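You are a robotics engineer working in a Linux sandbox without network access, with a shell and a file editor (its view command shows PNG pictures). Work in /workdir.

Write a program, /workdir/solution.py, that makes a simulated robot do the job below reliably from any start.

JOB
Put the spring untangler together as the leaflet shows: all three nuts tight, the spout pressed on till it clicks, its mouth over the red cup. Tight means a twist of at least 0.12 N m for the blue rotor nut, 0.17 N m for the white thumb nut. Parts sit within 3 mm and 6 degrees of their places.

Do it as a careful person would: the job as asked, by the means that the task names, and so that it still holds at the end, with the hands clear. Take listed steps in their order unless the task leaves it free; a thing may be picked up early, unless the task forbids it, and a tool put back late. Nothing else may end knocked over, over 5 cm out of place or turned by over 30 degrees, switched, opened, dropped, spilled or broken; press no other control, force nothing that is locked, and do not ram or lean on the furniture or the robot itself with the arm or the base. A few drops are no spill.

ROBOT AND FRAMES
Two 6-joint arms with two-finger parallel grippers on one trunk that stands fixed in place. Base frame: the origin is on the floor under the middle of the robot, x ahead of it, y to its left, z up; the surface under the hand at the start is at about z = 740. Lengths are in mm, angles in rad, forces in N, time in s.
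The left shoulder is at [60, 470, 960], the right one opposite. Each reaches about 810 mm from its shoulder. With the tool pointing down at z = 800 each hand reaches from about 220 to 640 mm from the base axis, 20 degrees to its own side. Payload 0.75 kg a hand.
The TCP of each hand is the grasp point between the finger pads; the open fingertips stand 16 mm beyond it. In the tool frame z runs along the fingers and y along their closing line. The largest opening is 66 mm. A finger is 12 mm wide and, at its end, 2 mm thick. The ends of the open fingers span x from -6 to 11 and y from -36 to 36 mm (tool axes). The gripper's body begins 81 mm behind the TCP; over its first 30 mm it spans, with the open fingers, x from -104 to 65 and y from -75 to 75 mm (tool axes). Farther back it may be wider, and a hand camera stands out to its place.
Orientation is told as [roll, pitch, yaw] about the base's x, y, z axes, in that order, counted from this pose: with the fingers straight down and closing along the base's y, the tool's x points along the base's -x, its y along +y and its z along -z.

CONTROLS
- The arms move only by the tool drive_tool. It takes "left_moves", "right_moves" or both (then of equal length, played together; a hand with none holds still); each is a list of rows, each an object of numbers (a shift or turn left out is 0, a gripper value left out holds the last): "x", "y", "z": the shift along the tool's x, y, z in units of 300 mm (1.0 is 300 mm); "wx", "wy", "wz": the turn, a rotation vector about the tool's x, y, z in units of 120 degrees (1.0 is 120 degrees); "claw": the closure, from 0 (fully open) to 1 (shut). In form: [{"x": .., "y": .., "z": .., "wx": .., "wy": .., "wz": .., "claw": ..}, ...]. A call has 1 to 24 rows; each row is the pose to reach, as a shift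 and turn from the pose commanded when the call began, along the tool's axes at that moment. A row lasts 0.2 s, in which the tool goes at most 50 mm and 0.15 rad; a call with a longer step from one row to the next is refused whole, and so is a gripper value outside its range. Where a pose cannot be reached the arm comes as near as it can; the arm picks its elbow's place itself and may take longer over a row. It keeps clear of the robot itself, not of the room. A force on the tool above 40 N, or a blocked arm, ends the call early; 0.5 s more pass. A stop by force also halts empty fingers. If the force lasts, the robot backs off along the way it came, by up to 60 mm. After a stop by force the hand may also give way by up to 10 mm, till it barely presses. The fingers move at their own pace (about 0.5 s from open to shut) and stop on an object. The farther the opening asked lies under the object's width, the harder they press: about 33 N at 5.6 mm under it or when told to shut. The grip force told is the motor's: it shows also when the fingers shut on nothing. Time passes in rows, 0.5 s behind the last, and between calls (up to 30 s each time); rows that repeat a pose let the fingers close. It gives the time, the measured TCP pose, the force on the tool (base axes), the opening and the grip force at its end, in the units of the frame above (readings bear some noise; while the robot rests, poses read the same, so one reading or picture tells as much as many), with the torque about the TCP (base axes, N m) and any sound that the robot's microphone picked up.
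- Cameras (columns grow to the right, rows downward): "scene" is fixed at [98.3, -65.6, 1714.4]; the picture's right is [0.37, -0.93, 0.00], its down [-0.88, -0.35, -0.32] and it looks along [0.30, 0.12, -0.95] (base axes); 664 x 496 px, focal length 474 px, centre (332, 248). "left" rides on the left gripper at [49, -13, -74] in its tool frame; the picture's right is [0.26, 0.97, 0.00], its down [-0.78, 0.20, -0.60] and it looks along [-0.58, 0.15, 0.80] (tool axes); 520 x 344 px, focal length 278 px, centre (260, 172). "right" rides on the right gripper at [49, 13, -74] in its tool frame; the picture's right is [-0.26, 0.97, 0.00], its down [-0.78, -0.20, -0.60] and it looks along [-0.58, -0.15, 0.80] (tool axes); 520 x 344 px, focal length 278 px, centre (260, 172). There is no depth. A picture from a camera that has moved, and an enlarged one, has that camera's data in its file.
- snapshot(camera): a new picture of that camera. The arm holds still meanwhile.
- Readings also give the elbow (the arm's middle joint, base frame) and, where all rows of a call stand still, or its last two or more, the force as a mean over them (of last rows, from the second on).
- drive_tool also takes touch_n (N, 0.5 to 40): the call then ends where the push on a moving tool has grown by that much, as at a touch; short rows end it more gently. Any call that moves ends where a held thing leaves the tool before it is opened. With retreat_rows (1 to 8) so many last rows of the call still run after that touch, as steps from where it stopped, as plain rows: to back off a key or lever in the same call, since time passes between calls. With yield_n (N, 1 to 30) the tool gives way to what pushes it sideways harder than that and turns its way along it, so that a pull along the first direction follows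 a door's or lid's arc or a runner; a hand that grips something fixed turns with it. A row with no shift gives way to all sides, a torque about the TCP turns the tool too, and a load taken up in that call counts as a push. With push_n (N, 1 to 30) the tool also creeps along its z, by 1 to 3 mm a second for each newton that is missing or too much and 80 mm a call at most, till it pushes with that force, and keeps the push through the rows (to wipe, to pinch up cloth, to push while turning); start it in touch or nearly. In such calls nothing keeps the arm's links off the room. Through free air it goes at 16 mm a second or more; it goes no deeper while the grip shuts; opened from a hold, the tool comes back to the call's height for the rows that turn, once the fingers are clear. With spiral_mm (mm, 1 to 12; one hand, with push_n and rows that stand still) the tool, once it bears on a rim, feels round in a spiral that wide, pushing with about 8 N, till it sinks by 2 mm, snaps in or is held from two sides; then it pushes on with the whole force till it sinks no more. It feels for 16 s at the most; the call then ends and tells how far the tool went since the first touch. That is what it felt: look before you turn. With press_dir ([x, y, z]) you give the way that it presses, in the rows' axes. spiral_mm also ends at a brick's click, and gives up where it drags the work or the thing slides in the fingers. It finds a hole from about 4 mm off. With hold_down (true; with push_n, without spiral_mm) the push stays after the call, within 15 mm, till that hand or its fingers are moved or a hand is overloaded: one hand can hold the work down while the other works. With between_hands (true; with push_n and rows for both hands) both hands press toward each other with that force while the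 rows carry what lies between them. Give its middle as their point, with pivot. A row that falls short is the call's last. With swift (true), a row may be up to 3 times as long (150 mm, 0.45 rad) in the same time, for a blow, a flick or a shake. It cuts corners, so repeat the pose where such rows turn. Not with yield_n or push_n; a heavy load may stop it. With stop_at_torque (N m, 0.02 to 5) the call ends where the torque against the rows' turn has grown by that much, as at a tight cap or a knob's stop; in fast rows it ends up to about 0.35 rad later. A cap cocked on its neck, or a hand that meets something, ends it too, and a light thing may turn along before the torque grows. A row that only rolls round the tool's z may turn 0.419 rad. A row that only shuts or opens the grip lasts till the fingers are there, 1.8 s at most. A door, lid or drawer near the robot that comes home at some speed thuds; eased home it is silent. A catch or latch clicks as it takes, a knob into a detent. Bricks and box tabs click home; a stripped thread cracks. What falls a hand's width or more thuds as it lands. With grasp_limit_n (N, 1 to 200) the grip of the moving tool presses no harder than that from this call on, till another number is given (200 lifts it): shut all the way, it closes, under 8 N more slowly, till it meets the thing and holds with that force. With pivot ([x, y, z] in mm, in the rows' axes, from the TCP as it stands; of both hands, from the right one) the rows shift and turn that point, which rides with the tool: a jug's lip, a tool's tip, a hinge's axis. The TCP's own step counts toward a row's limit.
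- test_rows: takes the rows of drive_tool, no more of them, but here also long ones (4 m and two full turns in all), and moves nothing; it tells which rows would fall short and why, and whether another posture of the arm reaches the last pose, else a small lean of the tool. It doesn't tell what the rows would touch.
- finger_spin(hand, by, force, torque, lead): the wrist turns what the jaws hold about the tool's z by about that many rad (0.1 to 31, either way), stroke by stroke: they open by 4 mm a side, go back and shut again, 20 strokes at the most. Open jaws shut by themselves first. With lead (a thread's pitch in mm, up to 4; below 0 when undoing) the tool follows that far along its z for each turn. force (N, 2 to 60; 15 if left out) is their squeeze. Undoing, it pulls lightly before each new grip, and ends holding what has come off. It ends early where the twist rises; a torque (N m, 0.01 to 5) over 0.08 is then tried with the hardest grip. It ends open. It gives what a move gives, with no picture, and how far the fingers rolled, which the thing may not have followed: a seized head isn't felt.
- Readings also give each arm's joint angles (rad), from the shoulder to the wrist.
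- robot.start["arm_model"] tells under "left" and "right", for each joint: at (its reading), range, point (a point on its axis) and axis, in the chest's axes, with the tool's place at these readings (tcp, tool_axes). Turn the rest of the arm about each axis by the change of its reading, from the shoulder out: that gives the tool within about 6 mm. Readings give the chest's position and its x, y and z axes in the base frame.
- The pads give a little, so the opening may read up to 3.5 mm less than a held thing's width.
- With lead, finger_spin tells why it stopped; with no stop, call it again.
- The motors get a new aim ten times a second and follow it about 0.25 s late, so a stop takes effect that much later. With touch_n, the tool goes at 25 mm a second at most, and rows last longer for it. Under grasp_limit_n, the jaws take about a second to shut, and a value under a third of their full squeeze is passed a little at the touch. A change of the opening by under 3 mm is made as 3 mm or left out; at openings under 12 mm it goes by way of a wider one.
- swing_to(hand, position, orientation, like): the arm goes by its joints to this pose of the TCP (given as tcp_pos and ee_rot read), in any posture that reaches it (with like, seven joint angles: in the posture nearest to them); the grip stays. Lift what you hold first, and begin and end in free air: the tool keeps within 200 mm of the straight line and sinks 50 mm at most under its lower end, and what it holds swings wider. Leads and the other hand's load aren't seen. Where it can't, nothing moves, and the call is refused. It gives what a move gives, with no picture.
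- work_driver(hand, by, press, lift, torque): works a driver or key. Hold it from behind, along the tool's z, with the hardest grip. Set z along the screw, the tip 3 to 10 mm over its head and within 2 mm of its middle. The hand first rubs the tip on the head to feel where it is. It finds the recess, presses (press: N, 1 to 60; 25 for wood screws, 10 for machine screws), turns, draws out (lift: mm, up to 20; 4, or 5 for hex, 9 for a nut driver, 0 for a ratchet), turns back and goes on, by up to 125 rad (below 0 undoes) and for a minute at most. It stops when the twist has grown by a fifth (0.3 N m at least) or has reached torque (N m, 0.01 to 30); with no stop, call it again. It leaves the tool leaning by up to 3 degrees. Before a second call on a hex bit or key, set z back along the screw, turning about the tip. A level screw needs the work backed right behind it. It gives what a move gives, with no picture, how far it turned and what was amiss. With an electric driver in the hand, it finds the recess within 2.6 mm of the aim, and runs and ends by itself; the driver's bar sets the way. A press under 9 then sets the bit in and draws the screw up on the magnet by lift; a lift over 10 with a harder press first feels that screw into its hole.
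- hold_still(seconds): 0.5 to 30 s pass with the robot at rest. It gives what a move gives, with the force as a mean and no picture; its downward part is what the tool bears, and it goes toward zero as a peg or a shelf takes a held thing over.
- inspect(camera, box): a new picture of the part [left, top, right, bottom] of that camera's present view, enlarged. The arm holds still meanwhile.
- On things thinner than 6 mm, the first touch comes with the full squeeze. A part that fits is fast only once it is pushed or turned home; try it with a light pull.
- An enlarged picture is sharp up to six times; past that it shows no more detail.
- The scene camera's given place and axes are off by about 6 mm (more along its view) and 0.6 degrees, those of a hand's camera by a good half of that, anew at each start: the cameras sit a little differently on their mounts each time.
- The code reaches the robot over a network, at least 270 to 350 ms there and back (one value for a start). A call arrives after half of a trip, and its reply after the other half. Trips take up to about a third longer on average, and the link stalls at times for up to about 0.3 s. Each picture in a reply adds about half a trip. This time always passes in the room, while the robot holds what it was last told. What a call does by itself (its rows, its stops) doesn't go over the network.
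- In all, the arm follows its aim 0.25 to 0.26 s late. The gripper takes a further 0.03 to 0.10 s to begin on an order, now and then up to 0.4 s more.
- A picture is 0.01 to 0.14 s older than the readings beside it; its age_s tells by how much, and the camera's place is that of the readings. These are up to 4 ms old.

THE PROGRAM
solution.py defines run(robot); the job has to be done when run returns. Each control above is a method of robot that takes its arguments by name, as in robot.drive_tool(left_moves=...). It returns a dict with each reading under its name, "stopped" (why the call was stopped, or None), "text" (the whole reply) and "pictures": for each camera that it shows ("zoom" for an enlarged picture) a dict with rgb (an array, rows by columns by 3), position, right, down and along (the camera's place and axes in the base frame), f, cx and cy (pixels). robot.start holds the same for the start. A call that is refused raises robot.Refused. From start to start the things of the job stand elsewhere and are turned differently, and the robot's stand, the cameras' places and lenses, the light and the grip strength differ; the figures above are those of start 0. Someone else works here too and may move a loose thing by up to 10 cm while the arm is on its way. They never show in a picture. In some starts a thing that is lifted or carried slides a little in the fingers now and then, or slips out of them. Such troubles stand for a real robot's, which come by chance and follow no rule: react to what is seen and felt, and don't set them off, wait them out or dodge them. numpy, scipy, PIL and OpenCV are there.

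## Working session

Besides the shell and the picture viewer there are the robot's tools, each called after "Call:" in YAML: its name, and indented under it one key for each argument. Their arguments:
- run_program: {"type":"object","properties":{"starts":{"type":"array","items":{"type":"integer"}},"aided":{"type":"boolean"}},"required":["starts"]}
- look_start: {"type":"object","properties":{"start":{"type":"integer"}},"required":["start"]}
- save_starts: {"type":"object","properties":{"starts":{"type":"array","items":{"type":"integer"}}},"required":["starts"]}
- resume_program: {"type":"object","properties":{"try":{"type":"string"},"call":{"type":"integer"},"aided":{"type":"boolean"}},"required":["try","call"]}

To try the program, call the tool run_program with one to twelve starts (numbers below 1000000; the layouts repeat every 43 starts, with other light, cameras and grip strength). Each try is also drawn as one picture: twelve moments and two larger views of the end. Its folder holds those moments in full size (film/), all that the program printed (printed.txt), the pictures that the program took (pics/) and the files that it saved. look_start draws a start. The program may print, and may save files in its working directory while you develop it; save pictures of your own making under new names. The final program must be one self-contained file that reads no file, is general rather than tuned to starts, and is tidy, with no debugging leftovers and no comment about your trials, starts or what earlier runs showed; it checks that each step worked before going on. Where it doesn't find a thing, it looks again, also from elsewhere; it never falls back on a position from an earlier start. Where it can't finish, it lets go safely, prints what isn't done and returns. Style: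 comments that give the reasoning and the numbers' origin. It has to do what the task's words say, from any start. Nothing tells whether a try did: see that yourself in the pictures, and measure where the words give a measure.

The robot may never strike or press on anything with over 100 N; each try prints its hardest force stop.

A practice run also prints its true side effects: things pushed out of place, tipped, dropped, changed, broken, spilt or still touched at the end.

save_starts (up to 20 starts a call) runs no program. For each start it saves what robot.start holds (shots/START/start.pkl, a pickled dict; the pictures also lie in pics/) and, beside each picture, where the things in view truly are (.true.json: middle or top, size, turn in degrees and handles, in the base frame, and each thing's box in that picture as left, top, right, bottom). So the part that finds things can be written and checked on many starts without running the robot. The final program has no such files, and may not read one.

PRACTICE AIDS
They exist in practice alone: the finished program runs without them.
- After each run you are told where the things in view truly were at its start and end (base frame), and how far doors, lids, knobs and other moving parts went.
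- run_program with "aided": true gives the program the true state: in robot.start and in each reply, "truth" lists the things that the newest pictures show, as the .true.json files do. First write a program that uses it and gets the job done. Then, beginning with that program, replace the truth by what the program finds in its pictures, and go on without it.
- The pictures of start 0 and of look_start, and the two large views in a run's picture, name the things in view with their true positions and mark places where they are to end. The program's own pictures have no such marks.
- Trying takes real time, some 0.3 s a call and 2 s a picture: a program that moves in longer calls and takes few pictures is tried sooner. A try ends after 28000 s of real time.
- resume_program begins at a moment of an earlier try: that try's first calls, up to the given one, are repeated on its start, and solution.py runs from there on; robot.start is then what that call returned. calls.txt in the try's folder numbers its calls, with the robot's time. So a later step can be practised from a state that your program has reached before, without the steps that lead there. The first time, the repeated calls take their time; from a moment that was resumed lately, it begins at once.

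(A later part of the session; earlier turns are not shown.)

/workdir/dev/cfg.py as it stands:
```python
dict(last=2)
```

```bash
cd /workdir && cat src/40_arm.py; cat dev/sim.py dev/why.py
```

```text
# ---------------------------------------------------------------------------------------- arms

# What is off about an arm: six joint zeros, the shoulder's pose and the camera's pose on the hand.
ERROR_SIZE = np.r_[np.array([0.7, 0.7, 0.7, 2, 2, 2]) * DEG, [2] * 3, [0.2 * DEG] * 3,
                   [4] * 3, [0.3 * DEG] * 3]
# How far a joint stays behind its aim after a short step, and how widely it lands round that.
STICKING = np.array([0.0025, 0.016, 0.005, 0.002, 0.003, 0.003])
SCATTER = np.array([0.0016, 0.0035, 0.004, 0.0016, 0.0035, 0.0025])
STIFFNESS = np.array([43, 265, 227, 10, 37, 10.4])    # of the joints, in N m to the radian
JOINT_SETS = np.array(list(product((False, True), repeat=6))[1:])
ROW_UNITS = np.array([300] * 3 + [120 * DEG] * 3)     # of drive_tool's shifts and turns


def sag(q):
    """The shoulder and the elbow hang below their aim in proportion to the hand's lever."""
    fore = FOREARM * np.sin(q[1] + q[2]) + 90 * np.sin(q[1] + q[2] + q[4] * np.cos(q[3]))
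    whole = fore + UPPER_ARM * np.sin(q[1] + CRANK)
    return np.array([0, 0.011 * whole, 0.008 * fore, 0, 0, 0]) / 300


class Arm:
    """One arm. Poses are true ones, by the calibration; `q` and `aim` are in the motors' terms."""

    def __init__(self, rig, hand):
        self.rig, self.hand = rig, hand
        self.errors = np.zeros(18)
        self.biases = [np.zeros(6)]                   # of the pose reading against the pictures'
        self.claw, self.holding = 0.0, None           # holding: (part, its pose in the tool frame)
        self.note(rig.robot.start)
        self.aim = self.q - sag(self.q)

    def note(self, reply):
        if self.hand + "_tcp_pos" not in reply:
            return
        at, rot, angles, self.opening = (
            reply[f"{self.hand}_{key}"] for key in ("tcp_pos", "ee_rot", "joint angles", "opening"))
        self.force = np.array(reply[self.hand + "_contact_force"])
        self.torque = np.array(reply[self.hand + "_ft_torque"])  #DEV
        self.read = pose(at, Rotation.from_euler("xyz", rot).as_matrix() @ DOWN)
        # The pose reading is finer than the joint readings, which only pick the branch.
        angles, bias = np.delete(angles, 2), np.mean(self.biases, axis=0)
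        q = backward(self.hand, pose(at + bias[:3], turn(bias[3:]) @ self.read[:3, :3]), angles)
        self.q = angles if q is None or abs(q - angles).max() > 0.02 else q

    def joints_in(self, picture):
        return backward(self.hand, picture.told @ inv(camera_mount(self.hand)), self.q)

    def stand(self):
        at = pose(SHOULDER[self.hand])
        return at @ nudge(self.errors[6:12]) @ inv(at)

    def mount(self):
        return camera_mount(self.hand) @ nudge(self.errors[12:])

    def tool(self, q=None):
        return self.stand() @ forward(self.hand, (self.q if q is None else q) + self.errors[:6])

    def joints(self, T, like=None):
        """The joint readings at which the tool is truly at T, or None if that is out of range."""
        q = backward(self.hand, inv(self.stand()) @ T, like)
        if q is None:
            return None
        q = q - self.errors[:6]
        return q if (q > JOINT_LOW + 0.04).all() and (q < JOINT_HIGH - 0.04).all() else None

    def play(self, aims, claw=None, **options):
        """Sends joint aims as rows, 24 to a call. Returns the last reply."""
        self.claw = self.claw if claw is None else float(claw)
        for first in range(0, len(aims), 24):
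            chunk, origin = aims[first:first + 24], forward(self.hand, self.aim)
            rows = [gap(origin, forward(self.hand, q)) / ROW_UNITS for q in chunk]
            rows = [dict(zip(("x", "y", "z", "wx", "wy", "wz"), row.tolist())) for row in rows]
            if claw is not None:
                rows = [dict(row, claw=self.claw) for row in rows]
            reply = self.rig.call("drive_tool", **{self.hand + "_moves": rows}, **options)
            self.aim = chunk[-1]
            if reply["stopped"]:
                self.forget_aim()
                break
        return reply

    def forget_aim(self):
        """After the robot has chosen an aim itself, all that is known is that it lies near."""
        self.aim = self.q - sag(self.q)

    def relax(self):
        """Takes the aim back to where the arm is, so that it stops pushing."""
        self.ease_to(self.q - sag(self.q), 0.03)

    def correct_aim(self, path):
        """After a move through free air. A joint that has just moved lands within its scatter of
        where it was sent, and none rests farther from its aim than its friction allows. What goes
        beyond that shows that the aim isn't where it is believed to be."""
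        miss = (self.q - path[-1]) * (abs(path[-1] - path[-5:][0]) > 0.01)
        rest, room = self.q - sag(self.q), STICKING + 2.5 * SCATTER
        aim = self.aim + miss - 0.6 * miss.clip(-0.008, 0.008)
        self.aim = np.clip(aim, rest - room, rest + room)

    def follow(self, path, speed=35.0, **options):
        """Runs through joint postures at about `speed` mm a row, easing in and out."""
        path = np.array([self.q, *path])
        poses = [forward(self.hand, q) for q in path]
        steps = np.array([gap(a, b) for a, b in zip(poses, poses[1:])])
        rows = np.maximum(np.linalg.norm(steps[:, :3], axis=1) / speed,
                          np.linalg.norm(steps[:, 3:], axis=1) / min(0.11, speed / 250))
        rows = np.r_[0, np.cumsum(rows + 1e-6)]
        ease = np.minimum(np.arange(1, int(rows[-1]) + 4), 3.0)
        ease = np.cumsum(np.minimum(ease, ease[::-1]))
        path = np.array([np.interp(ease / ease[-1] * rows[-1], rows, joint) for joint in path.T]).T
        # Each joint's aim leads it by its friction, in the direction in which it is going.
        aims, lead = [self.aim], self.aim - self.q + sag(self.q)
        for before, q in zip([self.q, *path], path):
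            going = np.minimum(abs(q - before) / 0.002, 1)
            lead = lead + going * (0.8 * STICKING * np.sign(q - before) - lead)
            aim = q - sag(q) + lead
            step = gap(forward(self.hand, aims[-1]), forward(self.hand, aim))
            count = int(max(norm(step[:3]) / 47, norm(step[3:]) / 0.14)) + 1       # a row's limits
            aims += list(np.linspace(aims[-1], aim, count + 1)[1:])
        return self.play(aims[1:], **options)

    def straight(self, A, B, like):
        """Joint postures that take the tool along a straight line; None if one is out of range."""
        x, path = gap(A, B), []
        for t in np.linspace(0, 1, int(max(norm(x[:3]) / 15, norm(x[3:]) / 0.1)) + 2)[1:]:
            like = self.joints(A @ nudge(t * x), like)
            if like is None:
                return None
            path.append(like)
        return path

    def slide(self, T, speed=15.0, **options):
        path = self.straight(self.tool(), T, self.q)
        if path is None:
            raise Trouble(f"the {self.hand} arm can't reach along that line")
        return self.follow(path, speed, **options)

    def home_in(self, T, point=(0, 0, 0), across=0.6, height=1.5, degrees=0.8, tries=25):
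        """Trims until `point` of the tool is within these tolerances of where T has it.

        Every joint that moves lands at random within its SCATTER, so each try moves only the
        set of joints that promises the least error, and the others stay stuck where they are.
        """
        scale = 1 / np.array([across, across, height] + [degrees * DEG] * 3)
        lead = np.outer((-1, 1), STICKING)
        for _ in range(tries):
            now = self.tool()
            miss = scale * np.r_[apply(T, point) - apply(now, point),
                                 turn_of(T[:3, :3] @ now[:3, :3].T)]
            if max(norm(miss[:2]), abs(miss[2]), norm(miss[3:])) < 1:
                return True
            J = jacobian(self.hand, self.q + self.errors[:6])
            J[:3] += np.cross(J[3:].T, now[:3, :3] @ point).T
            J *= scale[:, None]
            plans = []
            for moved in JOINT_SETS:
                step = np.zeros(6)
                step[moved] = np.linalg.lstsq(J[:, moved], miss, rcond=None)[0]
                plans.append((norm(miss - J @ step) ** 2 + 0.6 * norm(J * SCATTER * moved) ** 2,
                              step))
            step = min(plans, key=lambda plan: plan[0])[1]
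            before, way, joints = self.q, (step > 0).astype(int), np.arange(6)
            aim = np.where(step != 0, before + step - sag(before) + lead[way, joints], self.aim)
            count = int(abs(step).max() / 0.02) + 1
            if self.play(list(np.linspace(self.aim, aim, count + 1)[1:]))["stopped"]:
                return False
            short = np.where(step != 0, before + step - self.q, 0)
            lead[way, joints] += 0.6 * short
            lead = np.clip(lead, -STICKING - 5 * SCATTER, STICKING + 5 * SCATTER)
        return False

    def dip(self, depth):
        """Lowers the tool by the shoulder alone, which keeps it best on its line, until it has
        sunk by `depth` or bears on something with about 3 N. Tells whether it got down."""
        lever, goal = -jacobian(self.hand, self.q)[2, 1], self.tool()[2, 3] - depth
        aim, stalls = self.aim.copy(), 0
        aim[1] = max(aim[1], (self.q - sag(self.q) + 0.6 * STICKING)[1])
        while self.tool()[2, 3] > goal and stalls < 3:
            before, aim = self.tool()[2, 3], aim + [0, 2.5 / lever, 0, 0, 0, 0]
            if self.play([(self.aim + aim) / 2, aim])["stopped"]:
                return False
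            stalls = stalls + 1 if before - self.tool()[2, 3] < 0.9 else 0
        return stalls < 3

    def pushing(self, force, going=None):
        """The aim at which the tool pushes with this force while the joints are `going` that way,
        or while something holds it where it is."""
        torque = force @ jacobian(self.hand, self.q)[:3] / 1000
        going = torque if going is None else going / 0.02
        return self.q - sag(self.q) + torque / STIFFNESS + STICKING * np.clip(going, -1, 1)

    def ease_to(self, aim, step=0.012, **options):
        count = int(abs(aim - self.aim).max() / step) + 1
        return self.play(list(np.linspace(self.aim, aim, count + 1)[1:]), **options)

    def open_to(self, opening, **options):
        return self.play([self.aim] * 2, claw=np.clip(1 - opening / WIDEST, 0, 1), **options)

    def roll_to(self, angle, opening=None, step=0.4, **options):
        """Turns the last joint alone, by `step` a row, after the fingers have had their time."""
        aims = list(np.linspace(self.aim, np.r_[self.aim[:5], angle],
                                int(abs(angle - self.aim[5]) / step) + 2)[1:])
        if opening is None:
            return self.play(aims, **options)
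        return self.play([self.aim] * 3 + aims, claw=1 - opening / WIDEST, **options)


class Rig:
    """The robot with its cameras, and their calibration."""

    def __init__(self, robot):
        self.robot = robot
        self.arms = {hand: Arm(self, hand) for hand in HANDS}
        self.scene_error, self.clicked = np.zeros(6), False
        pictures = robot.start["pictures"]
        self.usual_greens = {camera: green_in(data["rgb"]) for camera, data in pictures.items()}
        self.greens = dict(self.usual_greens)
        self.lenses = {camera: self.develop(camera, data) for camera, data in pictures.items()}

    def call(self, name, **arguments):
        try:
            reply = getattr(self.robot, name)(**arguments)
        except self.robot.Refused as refusal:
            raise Trouble(f"{name} was refused: {refusal}") from None
        for arm in self.arms.values():
            arm.note(reply)
        heard = reply["text"].partition("heard:")[2].partition("\n")[0]
        self.clicked |= "click" in heard or "snap" in heard
        return reply

    def develop(self, camera, data):
        # Each picture has its own exposure, so the table in it is the better measure of its light.
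        green, share = table_colour(data["rgb"], self.usual_greens[camera])
        if share > 0.1:
            self.greens[camera] = green
        green = self.greens[camera]
        picture = Picture(data, green, camera)
        if camera in self.arms:
            arm = self.arms[camera]
            picture.q, picture.opening = arm.joints_in(picture), round(arm.opening, 1)
            told = picture.told @ inv(camera_mount(camera))
            arm.biases.append(np.r_[told[:3, 3] - arm.read[:3, 3],
                                    turn_of(told[:3, :3] @ arm.read[:3, :3].T)])
        self.place(picture)
        return picture

    def place(self, picture):
        """Gives a picture its camera's calibrated pose."""
        if picture.camera in self.arms:
            arm = self.arms[picture.camera]
            picture.pose = arm.tool(picture.q) @ arm.mount()
            picture.blinds = [(fingers_shape(picture.opening), inv(arm.mount()))]
        else:
            picture.pose = picture.told @ nudge(self.scene_error)

    def snapshot(self, camera):
        return self.develop(camera, self.call("snapshot", camera=camera)["pictures"][camera])

    def camera_pose(self, camera):
        if camera in self.arms:
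            return self.arms[camera].tool() @ self.arms[camera].mount()
        return self.lenses[camera].told @ nudge(self.scene_error)

    def close_up(self, camera, points, margin):
        """An enlarged picture of these points and `margin` mm round them; None if out of view."""
        lens = self.lenses[camera]
        seen = apply(inv(self.camera_pose(camera)), np.reshape(points, (-1, 3)))
        uv = lens.pixels(seen[seen[:, 2] > 20])
        if not lens.inside(uv).any():
            return None
        room = margin * lens.f / np.median(seen[:, 2].clip(20))
        low, high = np.maximum(uv.min(0) - room, 0), np.minimum(uv.max(0) + room, lens.size)
        half = lens.size / 2 * np.clip(((high - low) / lens.size).max(), 1 / 6, 1)
        if half[0] > 0.45 * lens.size[0]:
            return self.snapshot(camera)
        middle = np.clip((low + high) / 2, half, lens.size - half)
        box = [int(v) for v in (*(middle - half), *(middle + half))]
        reply = self.call("inspect", camera=camera, box=box)
        return self.develop(camera, reply["pictures"]["zoom"])

    def calibrate(self, base_views, finger_views, base):
        """Fits the errors of both arms and of the scene camera, and the base's pose, to views of
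        the base and of the fingers. A view is (picture, pose in its camera's frame, information).
        """
        size = np.r_[ERROR_SIZE, ERROR_SIZE, [5, 5, 8], [0.6 * DEG] * 3,
                     [30, 30, 0.5], np.array([0.15, 0.15, 10]) * DEG]
        # No view counts as better than the arm's own model is: 0.2 mm and 0.08 degrees.
        roots = [np.linalg.cholesky(np.linalg.inv(np.linalg.inv(information + 1e-6 * np.eye(6))
                                                  + spread(0.2, 0.08))).T
                 for *_, information in base_views + finger_views]

        def misses(x):
            errors = x * size
            self.arms["left"].errors, self.arms["right"].errors = errors[:18], errors[18:36]
            self.scene_error, B = errors[36:42], base @ nudge(errors[42:])
            for picture, *_ in base_views:
                self.place(picture)
            gaps = [gap(picture.pose @ seen, B) for picture, seen, _ in base_views]
            gaps += [gap(self.arms[picture.camera].mount() @ seen, np.eye(4))
                     for picture, seen, _ in finger_views]
            gaps = np.array([root @ g for root, g in zip(roots, gaps)])
            return gaps, np.linalg.norm(gaps, axis=1, keepdims=True)

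        x, trust = np.zeros(48), 1.0
        for _ in range(3):                            # a view that disagrees loses its say
            x = least_squares(lambda x: np.r_[(misses(x)[0] * trust).ravel(), x], x, method="lm",
                              ftol=1e-3).x
            trust = 1 / np.hypot(1, misses(x)[1] / 5)
        return base @ nudge((x * size)[42:]), misses(x)[1].ravel()
# sim.py [-v] ids... : kinematic dry run. id = start + 100*variant (variant 0 = the real layout)
import os, sys, json, glob
os.makedirs('/tmp/h', exist_ok=True); os.chdir('/tmp/h')
for f in sorted(glob.glob('/workdir/src/*.py')) + ['/workdir/dev/debug.py']: exec(compile(open(f).read(), f, 'exec'))
V = '-v' in sys.argv; LOG = []
def log(*a):
    LOG.append(' '.join(map(str, a)))
    if V and not LOG[-1].startswith(('  peck', '  seat', '  stroke')): print(LOG[-1], flush=True)
def tr(*a): pass
OK = dict(stopped=None, text='')
def play(self, aims, claw=None, **k):
    self.aim = aims[-1]; self.q = self.aim + sag(self.aim + sag(self.aim))
    if claw is not None: self.opening = WIDEST * (1 - claw)
    return OK
def follow(self, path, *a, **k): self.force = np.zeros(3); self.q = np.array(path[-1]); self.forget_aim(); return OK
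def home_in(self, T, *a, **k):
    q = self.joints(T, self.q)
    if q is None: log('  home_in out of range'); return False
    self.q = q; self.forget_aim(); return True
Arm.play, Arm.follow, Arm.home_in = play, follow, home_in
Arm.dip = lambda s, d: s.home_in(raised(s.tool(), -d))
Rig.snapshot = lambda s, c: None
Clutter.carve = lambda s, p: None
_init = Room.__init__
def init(self, *clouds):
    _init(self, *clouds); P = self.tree.data[1:]; self.low = (P.min(0) if len(P) else np.zeros(3)) - 42
    I = ((P - self.low) / 13).astype(int); g = np.zeros((I.max(0) if len(P) else np.zeros(3, int)) + 5, np.uint8); g[tuple(I.T)] = 1; self.g = ndimage.maximum_filter(g, 5); self.top = np.array(g.shape) - 1
def clearance(self, T, cloud, most=20.0):
    P = apply(T, cloud[:, :3]); r = cloud[:, 3]
    if most <= 20:
        I = np.minimum(np.maximum(((P - self.low) / 13).astype(int), 0), self.top); k = self.g[I[:, 0], I[:, 1], I[:, 2]] > 0; P, r = P[k], r[k]
        if not len(P): return most
        most = min(most, float((self.tree.query(P[::16], distance_upper_bound=most + 6)[0] - r[::16]).min()))
    return min(float((self.tree.query(P, distance_upper_bound=max(most, -5) + 6)[0] - r).min()), most)
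Room.__init__, Room.clearance = init, clearance
_points = Clutter.points
def points(self):
    self.__dict__.setdefault('rods', {})
    if 'memo' not in self.__dict__: self.memo = _points(self)
    return self.memo
Clutter.points = points
_inland = Clutter.inland
def inland(self):
    if 'memo2' not in self.__dict__: self.memo2 = _inland(self)
    return self.memo2
Clutter.inland = inland
RNG = np.random.default_rng(0)
class Sim(Job):
    def look_at(s, arm, part, shift): pass
    def look_at_base(s, arm, shift): return True
    def measure_held(s, arm, camera=None): return True
    def seat(s, part, *a, **k): return np.r_[0, 0, max(part.height, 0), 0, 0, 0]
    def close(s, arm, part, hold): arm.opening = hold.width
    def lower(s, arm, T): arm.home_in(T)
    def press_home(s, part, arm): part.tight = True
    def review(s): pass
    def size_up(s, arm, part): s.slide(arm, pose(ASIDE * s.other(arm).tool()[:3, 2]) @ arm.tool())
    def search(s, parts): return parts
    def set_down(s, arm, T): Job.set_down(s, arm, pose((*RNG.normal(size=2) * 1.5, 0)) @ T)
    def screw(s, part, stop_short=0.0):
        arm = s.take_nut(part); a, b = s.stroke(part, arm); s.back_off(arm); part.height = stop_short
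        if abs(a - b) < 1.2: log('  SHORT STROKE', part.name, abs(a - b))
    def drag(s, grip):
        s.reach_for(s.base, grip); x = grip.hold.contact[0]
        B = s.course[-1] @ pose((x, 0, 0)) @ flat(*RNG.normal(size=2) * 3, RNG.normal() * (0.03 + 0.0006 * x), 0) @ pose((-x, 0, 0))
        grip.arm.home_in(pose(apply(B - s.base.T, (x, 0, 0))) @ grip.arm.tool()); s.base.T = B; s.back_off(grip.arm); s.find_base(grip.arm)
        log('  by the', 'dish' if x else 'shaft')
def vary(job, rng):
    parts = [job.base] + job.parts; olds = [p.T for p in parts]
    for p in parts: p.T = None
    for p, T in zip(parts, olds):
        space = np.minimum(job.clutter.space(job.room().tree.data[1:]), job.clutter.depth(job.clutter.levels > 0))
        tree = cKDTree(job.room().tree.data[:, :2]); m = middle_of(p.name, T); free = job.clutter.depth(job.clutter.levels > 0)
        for k in range(3000):
            xy = m[:2] + rng.uniform(-1, 1, 2) * (35 if p is job.base else 60 + k / 20)
            if p is not job.base and (rng.random() < 0.15 or 'nut' in p.name): xy = rng.uniform((220, -230), (620, 300))
            A = flat(*xy, rng.uniform(-PI, PI)) @ RESTS[p.name][rng.integers(2) * (p.name == 'spout')]
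            P = apply(A, skin(p.name)[::3])
            if xy[0] < 620 and free[job.clutter.cells(P)].min() > 4 and tree.query(P[:, :2])[0].min() > 8 and (p.name != 'base' or True):
                inside = [q for q in parts if q.T is not None and norm((middle_of(q.name, q.T) - middle_of(p.name, A))[:2]) < 42]
                if not inside: break
        p.T = A
def one(i):
    global RNG; RNG = np.random.default_rng(i + int(os.environ.get('SEED', 0)))
    del LOG[:]; t0 = time.time(); DBG['robot'] = None
    job = _U(open('/workdir/dev/lay/%d.pkl' % (i % 100), 'rb')).load(); job.__class__ = Sim
    job.__dict__.update(course=[], doubts=set(), mirages=[]); job.rig.clicked = False; [p.__dict__.update(came_from=None, astray=False) for p in job.parts]
    if i >= 100 and i < 10000: vary(job, np.random.default_rng(i))
    if i >= 10000:
        rng = np.random.default_rng(i); job.draw_base_near(); del LOG[:]
        for p in [job.parts[k] for k in (rng.choice([1, 4]), 6, 8)]:
            p.T = None; tree = cKDTree(job.room().tree.data[:, :2]); k = 1 + (rng.random() < 0.3 and p.name != 'funnel')
            for _ in range(3000):
                A = flat(*rng.uniform((230, -250), (600, 300)), rng.uniform(-PI, PI)) @ RESTS[p.name][k]
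                if tree.query(apply(A, skin(p.name)[::3])[:, :2])[0].min() > 8 and norm((A - job.base.T)[:2, 3]) > 100: break
            p.T = A; log('  fallen', p.name, k, A[:2, 3].round())
    if V: draw_map(job, '/tmp/h/m0.png')
    done = True
    try:
        for k, (title, step) in enumerate(job.steps()[2:]):
            if V: print(title)
            for attempt in range(3):
                try:
                    if attempt: job.recover(afresh=attempt % 2 == 0)
                    step(); break
                except Trouble as t: log('  TROUBLE', t, [f.name for f in traceback.extract_tb(t.__traceback__)][-4:-1] if 'clear way' in str(t) else '')
            else: done = False; break
            if V and k == 0: draw_map(job, '/tmp/h/m1.png')
    except Exception: done = False; log('  TROUBLE', traceback.format_exc()[-700:])
    if V:
        draw_map(job, '/tmp/h/m2.png'); cv2.imwrite('/workdir/pics/a.png', np.hstack([cv2.resize(cv2.imread('/tmp/h/m%d.png' % k)[:, 100:860], None, fx=.6, fy=.6, interpolation=cv2.INTER_AREA) for k in range(3)]))
    moves = [l.split('moving the ')[1].split(' with')[0].replace('white nut', 'wn').replace('blue nut', 'bn') for l in LOG if 'moving the' in l]
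    drags = [l.split('by ')[1].replace(' mm with the', '').replace(' hand', '').replace('.', '') for l in LOG if 'drawing' in l or 'by the' in l]
    odd = list(dict.fromkeys(l.strip() for l in LOG if 'TROUBLE' in l or 'SHORT' in l or 'range' in l or 'fallen' in l))
    return done, len(moves), '%d %s %.0fs %s | %s %s' % (i, 'ok' if done else 'FAIL', time.time() - t0, ' '.join(drags), ','.join(moves), ' ; '.join(odd))
if __name__ == '__main__':
    from multiprocessing import Pool
    cv2.setNumThreads(1); [usable_holds(n) for n in HOLDS]
    ids = [j for a in sys.argv[1:] if a[0] != '-' for j in (range(int(a.split('-')[0]), int(a.split('-')[1]) + 1) if '-' in a else [int(a)])]
    out = []
    for r in (map(one, ids) if len(ids) == 1 else Pool(2).imap(one, ids)):
        out.append(r)
        if '-q' not in sys.argv or 'TROUBLE' in r[2] or 'SHORT' in r[2]: print(r[2], flush=True)
    print('ok', sum(r[0] for r in out), 'of', len(out), 'moves %.1f' % np.mean([r[1] for r in out]))
# why.py id name : runs the harness, then lists the best grips on a part and what limits them
import sys; I, NAME = int(sys.argv[1]), sys.argv[2]; sys.argv=['x']
exec(open('/workdir/dev/sim.py').read().split("if __name__")[0].replace("    done = True\n", "    done = True; globals()['JOB'] = job\n"))
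Sim.doubt_place = lambda s, p: None
print(one(I)[2]); job = JOB
for p in job.loose():
    if p.name == NAME:
        print(p.name,p.T[:3,3],tilt_of(p.T)/DEG, 'grips', len(job.grips(p,p.T,job.room([p]))))
        room=job.room([p]); res=[]
        rooms={'clutter':Room(job.clutter.points()), 'plat': Room(PLATFORM), **{q.name+str(i):Room(apply(T,skin(q.name))) for i,(q,T) in enumerate(job.things([p]))}}
        for arm,hold in product(job.arms.values(),usable_holds(p.name)+usable_holds(p.name,True)):
            for S in p.same:
                tool=p.T@S@hold.G
                if tool[2,2]<-0.5 and strain(arm,tool)[0]<np.inf:
                    cl=gripper(hold.opening)
                    ways=[tool,backed(tool,20),raised(tool,20),backed(tool,HOVER),raised(tool,45)]
                    cs=[room.clearance(w,cl) for w in ways]
                    res.append((min(cs),above_table(tool,cl),arm.hand,hold.contact,max(strain(arm,w)[0] for w in ways),ways[np.argmin(cs)],cl,hold.opening,np.argmin(cs)))
        res.sort(key=lambda r:-r[0]); print(len(res), 'reachable; holds', len(usable_holds(p.name)), 'of', len(HOLDS[p.name]))
        for r in res[:6]:
            print(round(r[0],1),round(r[1],1),r[2],r[3],round(r[4],1),'open',r[7],'way',r[8],{k:round(R.clearance(r[5],r[6]),1) for k,R in rooms.items() if R.clearance(r[5],r[6])<6})
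for p in job.loose():
    if p.name == NAME:
        for snug in (False, True):
            gs = job.grips(p, p.T, job.room([p, job.base]), usable_holds(p.name, snug))
            print('without the base, snug', snug, len(gs), [(g.arm.hand, round(g.cost, 1), round(np.degrees(np.arccos(-(p.T @ g.G)[2, 2])))) for g in gs[:8]])
```

```bash
cd /workdir && cat src/10_geom.py; grep -n "def hand_shape" -A32 src/20_shapes.py; sed -n 1,200p src/20_shapes.py | grep -n "^[A-Z_, ]* = " 
```

```text
"""Puts the spring untangler together with two soft, inexact arms.

Order, from the leaflet: base, rotor, blue nut, drum, lid, two white nuts, cup, spout, funnel.

The arms' readings are off by degrees and their joints stick, so every part has a measured edge
model that is fitted to the pictures: on the table to grasp it, in the fingers to know how it is
held, and on the base to know where the hand truly is. Lengths are in mm, angles in rad, and a
pose is a 4 x 4 matrix.
"""
from copy import copy
from functools import lru_cache
from itertools import combinations, product

import cv2
import numpy as np
from scipy import ndimage
from scipy.optimize import least_squares
from scipy.spatial import ConvexHull, cKDTree
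from scipy.spatial.transform import Rotation

PI, DEG = np.pi, np.pi / 180
UP = np.array([0.0, 0.0, 1.0])
TABLE = 740.0
HANDS = ("left", "right")


class Trouble(Exception):
    """A step can't be carried out as things stand."""


# --------------------------------------------------------------------------------------- poses

def turn(vector):
    return Rotation.from_rotvec(vector).as_matrix()


def turn_of(R):
    return Rotation.from_matrix(R[:3, :3]).as_rotvec()


def rx(a):
    c, s = np.cos(a), np.sin(a)
    return np.array([[1, 0, 0], [0, c, -s], [0, s, c]])


def ry(a):
    c, s = np.cos(a), np.sin(a)
    return np.array([[c, 0, s], [0, 1, 0], [-s, 0, c]])


def rz(a):
    c, s = np.cos(a), np.sin(a)
    return np.array([[c, -s, 0], [s, c, 0], [0, 0, 1]])


def pose(p=(0, 0, 0), R=None):
    T = np.eye(4)
    T[:3, 3] = p
    if R is not None:
        T[:3, :3] = R
    return T


def inv(T):
    return pose(-T[:3, :3].T @ T[:3, 3], T[:3, :3].T)


def apply(T, points):
    return np.asarray(points, float) @ T[:3, :3].T + T[:3, 3]


def nudge(x):
    """The pose of a six-vector: shift, then rotation vector."""
    return pose(x[:3], turn(x[3:]))


def gap(A, B):
    """The six-vector that leads from A to B, in A's axes."""
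    D = inv(A) @ B
    return np.r_[D[:3, 3], turn_of(D)]


def adjoint(T):
    """Takes a six-vector in T's own axes to the axes that T is given in."""
    R, A = T[:3, :3], np.zeros((6, 6))
    A[:3, :3] = A[3:, 3:] = R
    A[:3, 3:] = np.cross(T[:3, 3], R.T).T
    return A


def spread(shift, degrees):
    """Covariance of a six-vector from its standard deviations."""
    return np.diag(np.r_[np.ones(3) * shift, np.ones(3) * degrees * DEG] ** 2)


def flat(x, y, yaw=0.0, z=TABLE):
    return pose((x, y, z), rz(yaw))


def yaw_of(T):
    return np.arctan2(T[1, 0], T[0, 0])


def wrap(a):
    return (a + PI) % (2 * PI) - PI


def norm(v):
    return float(np.linalg.norm(v))


def unit(v):
    return np.asarray(v, float) / norm(v)


# ---------------------------------------------------------------------------------- kinematics

# Link lengths and the upper arm's crank, from the joint points of robot.start["arm_model"].
UPPER_ARM, FOREARM, HAND, CRANK = 305.9, 300.0, 200.0, 0.1974
SHOULDER = {"left": np.array([60.0, 470.0, 960.0]), "right": np.array([60.0, -470.0, 960.0])}
MIRROR = {"left": -1, "right": 1}
JOINT_LOW = np.array([-3.05, -1.81, 0.22, -3.05, -1.83, -3.05])
JOINT_HIGH = np.array([3.05, 1.22, 3.10, 3.05, 2.19, 3.05])
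DOWN = np.diag([-1.0, 1.0, -1.0])


def forward(hand, q):
    s = MIRROR[hand]
    waist = rz(s * q[0])
    fore = waist @ ry(q[1] + q[2])
    R = fore @ rz(s * q[3]) @ ry(q[4]) @ rz(s * q[5])
    upper = waist @ ry(q[1] + CRANK)
    return pose(SHOULDER[hand] + UPPER_ARM * upper[:, 2] + FOREARM * fore[:, 2] + HAND * R[:, 2], R)


def backward(hand, T, like=None):
    """Joint angles with the elbow up, nearest to `like`; None where the arm is too short."""
    s = MIRROR[hand]
    w = T[:3, 3] - HAND * T[:3, 2] - SHOULDER[hand]
    d = norm(w)
    if not 100 < d < UPPER_ARM + FOREARM - 0.01:
        return None
    heading = np.arctan2(w[1], w[0])
    inner = np.arccos((UPPER_ARM ** 2 + d * d - FOREARM ** 2) / (2 * UPPER_ARM * d))
    q1 = np.arctan2(np.hypot(w[0], w[1]), w[2]) - inner - CRANK
    q2 = np.arccos((d * d - UPPER_ARM ** 2 - FOREARM ** 2) / (2 * UPPER_ARM * FOREARM)) + CRANK
    M = (rz(heading) @ ry(q1 + q2)).T @ T[:3, :3]
    q3, q4 = np.arctan2(M[1, 2], M[0, 2]), np.arccos(np.clip(M[2, 2], -1, 1))
    q5 = np.arctan2(M[2, 1], -M[2, 0])
    if abs(wrap(s * q3 - (0 if like is None else like[3]))) > PI / 2:
        q3, q4, q5 = wrap(q3 + PI), -q4, wrap(q5 + PI)
    q = np.array([s * heading, q1, q2, s * q3, q4, s * q5])
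    if like is not None:
        q[5] = like[5] + wrap(q[5] - like[5])
    return q


def jacobian(hand, q):
    """Shift of the TCP and turn of the tool, in base axes, for each joint."""
    s = MIRROR[hand]
    T, waist = forward(hand, q), rz(s * q[0])
    fore = waist @ ry(q[1] + q[2])
    elbow = SHOULDER[hand] + UPPER_ARM * (waist @ ry(q[1] + CRANK))[:, 2]
    wrist = T[:3, 3] - HAND * T[:3, 2]
    axes = np.array([s * UP, waist[:, 1], waist[:, 1], s * fore[:, 2],
                     (fore @ rz(s * q[3]))[:, 1], s * T[:3, 2]])
    points = np.array([SHOULDER[hand], SHOULDER[hand], elbow, wrist, wrist, wrist])
    return np.vstack([np.cross(axes, T[:3, 3] - points).T, axes.T])


def camera_mount(hand):
    """The hand camera's nominal pose in the tool frame, as the task gives it."""
    s = MIRROR[hand]
    axes = np.array([[-0.2567 * s, 0.9665, 0], [-0.7752, -0.2060 * s, -0.5972],
                     [-0.5772, -0.1532 * s, 0.8021]])
    return pose((48.9, 12.6 * s, -74.1), Rotation.from_matrix(axes.T).as_matrix())
371:def hand_shape():
372-    """The gripper behind the fingers: rail, camera, the block opposite it, and the wrist."""
373-    s = Shape()
374-    s.block((-25, -76, -112), (28, 76, -76))
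375-    s.block((25, -28, -105), (66, 28, -67))
376-    s.block((-114, -28, -150), (-25, 28, -100))
377-    s.block((-40, -42, -240), (40, 42, -112))
378-    return s
68:        P, T = [s.points for s in shapes], [s.tangents for s in shapes]
94:        D = eye - P
110:            A = (D[:, :2] ** 2).sum(1) - dr * dr
111:            B, C = (off * D[:, :2]).sum(1) - r * dr, (off * off).sum(1) - r * r
139:RING_TOP, DISC_TOP, COLLAR_TOP, SHAFT_TIP, ROD_TIP = 72.0, 76.2, 80.2, 109.6, 166.0
140:ROD_Y, DISH_X, DISH_FLOOR, DISH_TOP = 52.0, 92.0, 72.0, 78.0
141:ROTOR_HEIGHT, DRUM_HEIGHT, LID_THICK = 16.0, 70.0, 8.0
142:LID_TOP = RING_TOP + DRUM_HEIGHT + LID_THICK
143:SOCKET_X, SOCKET_TOP, SPIGOT_X, SPIGOT_TOP = -18.0, 22.0, 24.0, 20.0
144:SPOUT_RISE, SPOUT_SPAN, SPOUT_COLLAR, FUNNEL_SUNK = 33.0, 67.0, 15.7, 17.0
145:PLATE = np.array([(-58, -62), (126, -62), (126, 62), (-58, 62)], float)
```

```bash
cd /workdir && export OMP_NUM_THREADS=1 OPENBLAS_NUM_THREADS=1; (python3 dev/why.py 34 spout & python3 dev/why.py 41 "white nut"; wait) 2>&1 | cut -c1-400; cat dev/debug.py | head -120; cat dev/full.py
```

```text
41 FAIL 13s  |  TROUBLE no hand can get at the white nut
white nut [573.68 168.34 740.  ] 1.2576871163780067e-05 grips 0
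136 reachable; holds 20 of 20
-4.9 4.2 left [ 0.  0. 10.] 5.0 open 30.9 way 4 {'drum7': -4.6, 'lid8': -4.9}
-4.9 2.3 left [ 0.  0. 10.] 4.4 open 37.4 way 4 {'clutter': -4.9, 'drum7': 5.5, 'lid8': 2.4}
-5.0 4.8 left [ 0.  0. 10.] 5.7 open 30.9 way 0 {'clutter': -5.0}
-5.0 5.3 left [ 0.  0. 10.] 4.5 open 30.9 way 2 {'clutter': -5.0, 'drum7': 4.3}
-5.0 5.3 left [ 0.  0. 10.] 4.4 open 30.9 way 1 {'clutter': -5.0}
-5.2 2.3 left [ 0.  0. 10.] 4.5 open 37.4 way 1 {'clutter': -5.2}
without the base, snug False 7 [('left', np.float64(1.0), 30), ('left', np.float64(1.7), 30), ('left', np.float64(1.9), 15), ('left', np.float64(3.0), 42), ('left', np.float64(3.1), 42), ('left', np.float64(4.8), 52), ('left', np.float64(6.0), 15)]
without the base, snug True 7 [('left', np.float64(1.0), 30), ('left', np.float64(1.7), 30), ('left', np.float64(1.8), 15), ('left', np.float64(3.0), 42), ('left', np.float64(3.1), 42), ('left', np.float64(4.8), 52), ('left', np.float64(5.4), 15)]
34 FAIL 19s [-67  60] left the shaft | rotor,wn,funnel TROUBLE no hand can get at the spout
spout [603.43 112.81 752.56] 91.68970432613816 grips 0
12 reachable; holds 122 of 186
-4.7 2.5 left [38.  0. 33.] 4.7 open 28.8 way 3 {'base0': -4.7, 'lid6': -1.2, 'white nut7': 0.2}
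-5.3 4.4 left [38.  0. 33.] 4.6 open 22.3 way 3 {'base0': -5.3, 'lid6': -2.8, 'white nut7': -0.7}
-5.3 4.9 left [30.  0. 33.] 4.0 open 22.3 way 0 {'base0': 1.4, 'lid6': -2.0, 'white nut7': -5.3}
-5.4 3.8 left [38.  0. 33.] 3.0 open 22.3 way 1 {'base0': -5.2, 'drum5': -4.9, 'lid6': -5.4, 'white nut7': -4.4}
-5.4 4.9 left [30.  0. 33.] 4.2 open 22.3 way 4 {'base0': -4.6, 'drum5': 2.0, 'lid6': -5.0, 'white nut7': -5.4}
-5.4 3.3 left [46.  0. 33.] 3.4 open 22.3 way 1 {'base0': -5.4, 'drum5': -5.4, 'lid6': -5.1, 'white nut7': -4.0}
without the base, snug False 4 [('left', np.float64(3.6), 38), ('left', np.float64(3.9), 38), ('left', np.float64(4.8), 26), ('left', np.float64(5.0), 26)]
without the base, snug True 8 [('left', np.float64(3.1), 38), ('left', np.float64(3.5), 38), ('left', np.float64(3.6), 38), ('left', np.float64(3.9), 38), ('left', np.float64(4.1), 26), ('left', np.float64(4.3), 26), ('left', np.float64(4.8), 26), ('left', np.float64(4.9), 26)]


# ============================================================ development only
import pickle, time, os, sys, traceback
np.set_printoptions(suppress=True, linewidth=200, precision=2)
NAMES = {'untangler base': 'base', 'orange rotor': 'rotor', 'clear drum': 'drum', 'black drum lid': 'lid', 'red catch cup': 'cup',
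         'yellow funnel': 'funnel', 'blue rotor nut': 'blue nut', 'white thumb nut': 'white nut', 'grey outlet spout': 'spout', 'peg board': 'board'}
DBG = dict(n=0, truth=[], fits=0, t=0, trace=open('trace.txt', 'w'), t0=time.time(), rec=[])
def tilt_of(T): return np.arccos(np.clip(T[2, 2], -1, 1))
def tr(*a): print('[%d]' % DBG['n'], *a, file=DBG['trace'], flush=True)
def log(*a):
    tr('#', *a); line = '[%d t%.0f] ' % (DBG['n'], DBG['t']) + ' '.join(map(str, a)); open('log.txt', 'a').write(line + '\n')
    if str(a[0]).startswith(('END', 'Traceback')): print(line, flush=True)
_call = Rig.call
def call(self, name, **k):
    r = _call(self, name, **k); DBG['n'] += 1; DBG['t'] = r.get('t', DBG['t'])
    if r.get('truth'): DBG['truth'] = r['truth']
    if DBG.get('deaf'): self.clicked = False
    if DBG.get('raw'): open('raw.txt', 'a').write('[%d] %s\n%s\n' % (DBG['n'], [k for k in r if not k.startswith(('left', 'right'))], r['text']))
    for h, a in self.arms.items():
        if h + '_moves' in k or k.get('hand') == h:
            T = a.tool(); tr(name[:5], h[0], len(k.get(h + '_moves', [])), T[:3, 3].round(1), 'F', a.force, 'M', a.torque, 'o', a.opening, r.get(h + '_finger_force'),
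                             {x: y for x, y in k.items() if 'moves' not in x} or '', r['stopped'] or '')
    head = r['text'].split('\nt:')[0] if not r['text'].startswith('t:') else ''
    extra = [l for l in r['text'].split('\n') if not l.startswith(('t:', 'left', 'right', 'chest', 'truth', 'taken')) and 'times;' not in l and l.strip()]
    if extra and name not in ('snapshot', 'inspect'): tr('   TEXT', ' | '.join(extra)[:600])
    return r
Rig.call = call
_fit = fit
def fit(pictures, body, prior, cov, others=(), **k):
    t0 = time.time(); f = _fit(pictures, body, prior, cov, others, **k); p = pictures[0]
    name = next((n for n, s in SHAPES.items() if s is body[0][0]), 'fingers')
    if DBG.get('quiet'): return f
    g = gap(prior, f.T); DBG['fits'] += 1
    tr('   fit', name, p.camera, 'f%d' % p.f, 'e%.2f p%.2f a%.2f n%d' % (f.edges, f.paint, f.all_round, f.count), g[:3], g[3:] / DEG, f.T[:3, 3], '%.1fs' % (time.time() - t0))
    im = p.rgb.copy()
    for u in Sight(p, body, f.T, others).uv.round().astype(int): im[u[1], u[0]] = (255, 0, 255)
    os.makedirs('fits', exist_ok=True); cv2.imwrite('fits/%04d_%s.jpg' % (DBG['n'], name.replace(' ', '')), im[..., ::-1], [1, 92])
    if DBG.get('keep') and name not in ('fingers',):
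        import copy; q = copy.copy(p); q.cache = {}; nm = {id(s): n for n, s in SHAPES.items()}
        q = dict(q.__dict__); q['blinds'] = [(nm.get(id(s), p.opening), A) for s, A in p.blinds]
        DBG['rec'].append((DBG['n'], name, q, [(nm[id(s)], A) for s, A in body], f.T, prior, cov, [(nm[id(s)], A) for s, A in others]))
    return f
def true_pose(t):
    name = NAMES[t['name']]; R = rz(t['yaw'] * DEG)
    if name == 'base': return pose(np.array([*t['centre'][:2], 740]) - R @ [34, 0, 0], R)
    return pose((*t['centre'][:2], t['foot_top_z'][0]), R)
def show_truth(job, *names):
    ts = [t for t in DBG['truth'] if t['name'] in NAMES]; b = [t for t in ts if NAMES[t['name']] == 'base']
    for t in ts:
        if NAMES[t['name']] in names and b: log('   TRUE', NAMES[t['name']], apply(inv(true_pose(b[0])), t['centre']).round(1), 'tilt', t['tilt'], 'z', np.array(t['foot_top_z']) - 740, 'yaw', t['yaw'] - b[0]['yaw'])
def stub_survey(job):
    for arm in job.arms.values(): arm.follow(np.linspace(arm.q, arm.joints(PARKED[arm.hand]), 8)[1:])
    p = job.rig.snapshot('scene'); truth = [t for t in DBG['truth'] if t['name'] in NAMES]; job.clutter.carve(p)
    job.base.T = true_pose([t for t in truth if NAMES[t['name']] == 'base'][0]); B0 = job.base.T
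    z = job.rig.close_up('scene', apply(B0, skin('base')[::50]), 20)
    f = fit([z], alone('base'), B0, seen_from(z.told, B0, 6, .6) + spread(1, 1)); job.clutter.explain(apply(B0, skin('base')))
    wide = job.calibrate([(z, inv(z.pose) @ f.T, f.information)]); job.rig.place(p); job.clutter = Clutter()
    for w in [p] + wide: job.clutter.carve(w); w.cache.clear()
    E = job.base.T @ inv(B0)
    for t in truth:
        if NAMES[t['name']] in ('base', 'spout'): continue
        part = next(q for q in job.parts + [job.board] if q.name == NAMES[t['name']] and q.T is None); part.T = levelled(part.name, E @ true_pose(t))
    for q, T in job.things(): job.clutter.explain(apply(T, skin(q.name)))
def draw_map(job, name):
    im = np.zeros((620, 1120, 3), np.uint8); P = job.room().points; P = P[np.argsort(P[:, 2])]
    u, v = (520 - P[:, 1]).astype(int).clip(0, 1117), (760 - P[:, 0]).astype(int).clip(0, 617)
    c = cv2.applyColorMap(((P[:, 2] - 740).clip(0, 255)).astype(np.uint8)[:, None], cv2.COLORMAP_TURBO)[:, 0]
    for a, b in product((0, 1, 2), repeat=2): im[v + a, u + b] = c
    E = job.clutter.xy[abs(job.clutter.inland()) < 2.6]; im[(760 - E[:, 0]).astype(int).clip(0, 617), (520 - E[:, 1]).astype(int).clip(0, 1117)] = 255
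    cv2.imwrite(name, im)
def finish():
    if DBG['rec']: pickle.dump(DBG['rec'], open('fits.pkl', 'wb'))
class _P(pickle.Pickler):
    def persistent_id(self, o):
        if o is DBG.get('robot'): return ('robot',)
        if isinstance(o, type) and globals().get(o.__name__) is o and o.__module__ == Job.__module__: return ('g', o.__name__)
        if isinstance(o, Shape): return next((('shape', n) for n, s in SHAPES.items() if s is o), None)
        if isinstance(o, Hold): return next((('hold', n, i) for n, hs in HOLDS.items() for i, h in enumerate(hs) if h is o), None)
class _U(pickle.Unpickler):
    def persistent_load(self, k):
        return DBG['robot'] if k[0] == 'robot' else globals()[k[1]] if k[0] == 'g' else SHAPES[k[1]] if k[0] == 'shape' else HOLDS[k[1]][min(k[2], len(HOLDS[k[1]]) - 1)]
def checkpoint(job):
    DBG['robot'] = job.rig.robot
    for p in list(job.rig.lenses.values()) + list(getattr(job, 'views', [])): p.cache.clear()
    _P(open('state_%d.pkl' % DBG['n'], 'wb')).dump(job)
def restore(robot, run, n):
    DBG['robot'] = robot; DBG['n'] = n
    return _U(open('/workdir/runs/%s/state_%d.pkl' % (run, n), 'rb')).load()
DBG['homes'] = []
_home, _play = Arm.home_in, Arm.play
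def play(self, aims, *a, **k):
    q, aim = self.q.copy(), self.aim.copy(); r = _play(self, aims, *a, **k)
    if DBG.get('homing') is not None: DBG['homing'].append((q, aim, self.aim.copy(), self.q.copy()))
    return r
def home_in(self, T, *a, **k):
    DBG['homing'] = []; ok = _home(self, T, *a, **k)
    DBG['homes'].append((DBG['n'], self.hand, self.joints(T, self.q), ok, a, k, DBG['homing'])); tr('   home', ok, len(DBG['homing'])); DBG['homing'] = None
    pickle.dump(DBG['homes'], open('homes.pkl', 'wb')); return ok
Arm.play, Arm.home_in = play, home_in
DBG['moves'] = []
_follow = Arm.follow
def follow(self, path, *a, **k):
    q0, aim0 = self.q.copy(), self.aim.copy(); r = _follow(self, path, *a, **k)
    DBG['moves'].append((DBG['n'], self.hand, q0, aim0, np.array(path), self.aim.copy(), self.q.copy(), r['stopped'], sys._getframe(1).f_code.co_name, sys._getframe(3).f_code.co_name))
    pickle.dump(DBG['moves'], open('moves.pkl', 'wb')); return r
Arm.follow = follow
def check_truth(job):
    """Compares the believed poses of the loose parts with the truth."""
    ts = [t for t in DBG['truth'] if t['name'] in NAMES]
    b = [t for t in ts if NAMES[t['name']] == 'base']
    if not b or job.base.T is None: return
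    E = job.base.T @ inv(true_pose(b[0])); out = []
    for p in job.loose() + [job.board] * (job.board.T is not None):
        c = [apply(E, t['centre']) for t in ts if NAMES[t['name']] == p.name]
        if c: out.append('%s %.0f/%.0f' % (p.name, min(norm(x - middle_of(p.name, p.T)) for x in c), tilt_of(p.T) / DEG))
    log('   off/tilt:', ', '.join(out))
def go_on(job, first, last=99):
    steps = job.steps(); k = first
    try:
        while k < min(len(steps), last):
            job.next_step = k; checkpoint(job); log('STEP', k, steps[k][0])
            if not job.persist(steps[k][1]): break
            if k == 1: draw_map(job, 'map.png'); check_truth(job)
            k += 1
        if k == last: job.next_step = k; checkpoint(job); log('STEP', k, '(saved)')
        job.leave()
    except Exception:
        log(traceback.format_exc()[-1500:])
    log('END at step', k, 'of', len(steps)); finish()
def run(robot):
    cfg = eval(open('/workdir/dev/cfg.py').read())
    for n, drops in cfg.get('drops', {}).items():
        if cfg.get('resume') or norm(np.subtract(pickle.load(open('/workdir/shots/%d/start.pkl' % n, 'rb'))['left_tcp_pos'], robot.start['left_tcp_pos'])) < 0.5: DBG['drops'] = dict(drops)
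    DBG.update(cfg.get('dbg', {}))
    if cfg.get('resume'):
        job = restore(robot, *cfg['resume']); go_on(job, job.next_step, cfg.get('last', 99))
    else: go_on(Job(robot), 0, cfg.get('last', 99))
_put_on = Fitter.put_on
def put_on(self, part, arm):
    if part.name in DBG.get('drops', {}):
        T = self.carried(part, self.grip_of(arm), self.base.T @ part.place, self.room(), part.turns, part.hover)
        at = self.base.T[:3, :3] @ DBG['drops'].pop(part.name)
        self.travel(arm, pose(at * (1, 1, 0)) @ raised(T, part.hover) @ inv(arm.holding[1]))
        self.slide(arm, pose(at) @ raised(T, part.hover) @ inv(arm.holding[1]))
        log('  TEST DROP', part.name); arm.open_to(part.hold.opening, grasp_limit_n=200); self.feel_held(arm, True)
    _put_on(self, part, arm)
Fitter.put_on = put_on
_press = Fitter.press_home
def press_home(self, part, arm):
    if DBG.pop('nopress', 0) and not self.rig.clicked:
        arm.relax(); fast = self.is_fast(arm); log('  TEST fast', fast)
        if not fast: raise Trouble('TEST loose')
    _press(self, part, arm)
Fitter.press_home = press_home
```

```bash
cd /workdir && cat runs/045_start33/printed.txt | head -80; echo ------; cat runs/045_start34/printed.txt | head -60; cat dev/sh.py; ls runs/045_start34 | head; ls runs/045_start34/pics | wc -l
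```

```text
calibrate the cameras on the base
calibrated on 1 + 16 + 16 views, which miss by 0.9 to 2.9 standard deviations
find the parts
  the white nut doesn't show yet
draw the base into reach
  moving the rotor with the left hand
  moving the lid with the left hand
  the lid has slipped out of the fingers
  moving the lid with the left hand
  drawing the base by [-127.   98.] mm with the left hand
put the rotor on
screw the blue nut tight
put the drum on
put the lid on
run the first white nut down
  moving the white nut with the right hand
screw the second white nut tight
  the white nut is nowhere to be seen
  moving the white nut with the left hand
  the white nut isn't where it was
  the white nut is nowhere to be seen
  no hand can get at the white nut
  moving the spout with the right hand
  moving the white nut with the right hand
  the white nut isn't where it was
  moving the white nut with the right hand
screw the first white nut tight
put the cup in its dish
press the spout on
  passing the spout to the left hand
put the funnel in its socket
look the work over
All steps are done.
------
calibrate the cameras on the base
calibrated on 1 + 16 + 16 views, which miss by 1.0 to 5.8 standard deviations
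find the parts
draw the base into reach
  moving the rotor with the left hand
  moving the white nut with the left hand
  moving the funnel with the right hand
  the funnel isn't where it was
  drawing the base by [-67.  60.] mm with the left hand
put the rotor on
screw the blue nut tight
put the drum on
put the lid on
  the lid has slipped out of the fingers
run the first white nut down
screw the second white nut tight
screw the first white nut tight
put the cup in its dish
press the spout on
  no hand can get at the spout
  no hand can get at the spout
  no hand can get at the spout
  no hand can get at the spout
  no hand can get at the spout
  no hand can get at the spout
Not done: press the spout on; put the funnel in its socket; look the work over
import sys,glob,cv2,numpy as np
# usage: sh.py run cols scale pattern... 
run=sorted(glob.glob('/workdir/runs/%s*'%sys.argv[1]))[0]; c=int(sys.argv[2]); k=float(sys.argv[3]); fs=[]
for p in sys.argv[4:]: fs+=sorted(glob.glob(run+'/'+p))
ims=[cv2.resize(cv2.imread(f),None,fx=k,fy=k,interpolation=cv2.INTER_AREA) for f in fs]
h=max(i.shape[0] for i in ims); w=max(i.shape[1] for i in ims); M=np.zeros((h*((len(ims)+c-1)//c),w*c,3),np.uint8)
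for j,(i,f) in enumerate(zip(ims,fs)):
    cv2.putText(i,f.split('/')[-1][:-4],(3,12),0,.45,(0,255,255)); M[(j//c)*h:(j//c)*h+i.shape[0],(j%c)*w:(j%c)*w+i.shape[1]]=i
cv2.imwrite('/workdir/pics/a.png',M); print(len(fs),M.shape)
calls.txt
film
film.png
pics
printed.txt
solution.py
1034
```

```bash
cd /workdir && sed -n 180,215p runs/045_start34/calls.txt | cut -c1-200; ls runs/045_start34/pics | grep png | sed -n '/^17[5-9]\|^18\|^19\|^20/p' | tr '\n' ' '
```

```text
180 270.2 s drive_tool
181 271.3 s drive_tool
182 272.7 s drive_tool
183 274.5 s drive_tool
184 276.5 s drive_tool
185 276.8 s inspect
186 283.9 s drive_tool
187 289.5 s drive_tool
188 294.6 s drive_tool
189 294.9 s inspect
190 297.2 s drive_tool
191 299.0 s drive_tool
192 300.6 s drive_tool
193 302.3 s drive_tool
194 303.3 s drive_tool
195 304.9 s drive_tool
196 307.1 s drive_tool
197 309.0 s drive_tool
198 309.3 s inspect
199 314.1 s drive_tool
200 318.6 s drive_tool
201 322.9 s drive_tool
202 323.2 s snapshot
203 323.7 s inspect
204 324.4 s inspect
205 329.1 s drive_tool
206 329.6 s inspect
207 330.2 s inspect
208 331.0 s inspect
209 331.6 s inspect
210 332.3 s inspect
211 332.8 s inspect
212 333.4 s inspect
213 334.0 s inspect
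214 334.5 s inspect
215 340.3 s drive_tool
175_left.png 176_zoom.png 180_zoom.png 189_zoom.png 191_zoom.png 199_zoom.png 204_left.png 205_zoom.png 209_zoom.png 
```

```bash
cd /workdir && ls runs/045_start34/pics | grep png | sort -n | sed -n 95,150p | tr '\n' ' '; grep -n "snapshot" runs/045_start34/calls.txt | sed -n 15,30p
```

```text
158_zoom.png 159_zoom.png 160_zoom.png 161_zoom.png 162_zoom.png 163_zoom.png 164_zoom.png 165_zoom.png 166_zoom.png 167_zoom.png 168_zoom.png 169_zoom.png 170_zoom.png 175_left.png 176_zoom.png 180_zoom.png 189_zoom.png 191_zoom.png 199_zoom.png 204_left.png 205_zoom.png 209_zoom.png 216_zoom.png 221_zoom.png 231_zoom.png 236_right.png 237_zoom.png 238_zoom.png 240_zoom.png 241_zoom.png 242_zoom.png 243_zoom.png 244_zoom.png 245_zoom.png 246_zoom.png 247_zoom.png 248_zoom.png 251_zoom.png 253_zoom.png 254_zoom.png 255_zoom.png 256_zoom.png 257_zoom.png 258_zoom.png 259_zoom.png 260_zoom.png 261_zoom.png 262_zoom.png 263_zoom.png 264_zoom.png 265_zoom.png 266_zoom.png 267_zoom.png 268_zoom.png 273_left.png 274_zoom.png 77:77 126.8 s snapshot
81:81 134.9 s snapshot
85:85 140.1 s snapshot
87:87 144.3 s snapshot
149:149 216.4 s snapshot
174:174 262.3 s snapshot
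202:202 323.2 s snapshot
237:237 368.7 s snapshot
242:242 374.0 s snapshot
246:246 382.6 s snapshot
247:247 383.2 s snapshot
248:248 383.8 s snapshot
250:250 387.9 s snapshot
251:251 388.5 s snapshot
253:253 392.6 s snapshot
254:254 393.2 s snapshot
```

```bash
cd /workdir && python3 dev/sh.py 045_start34 3 0.8 'pics/221_zoom.png' 'pics/231_zoom.png' 'pics/236_right.png' 'pics/237_zoom.png' 'pics/238_zoom.png' 'pics/253_zoom.png'
```

```text
6 (794, 1593, 3)
```

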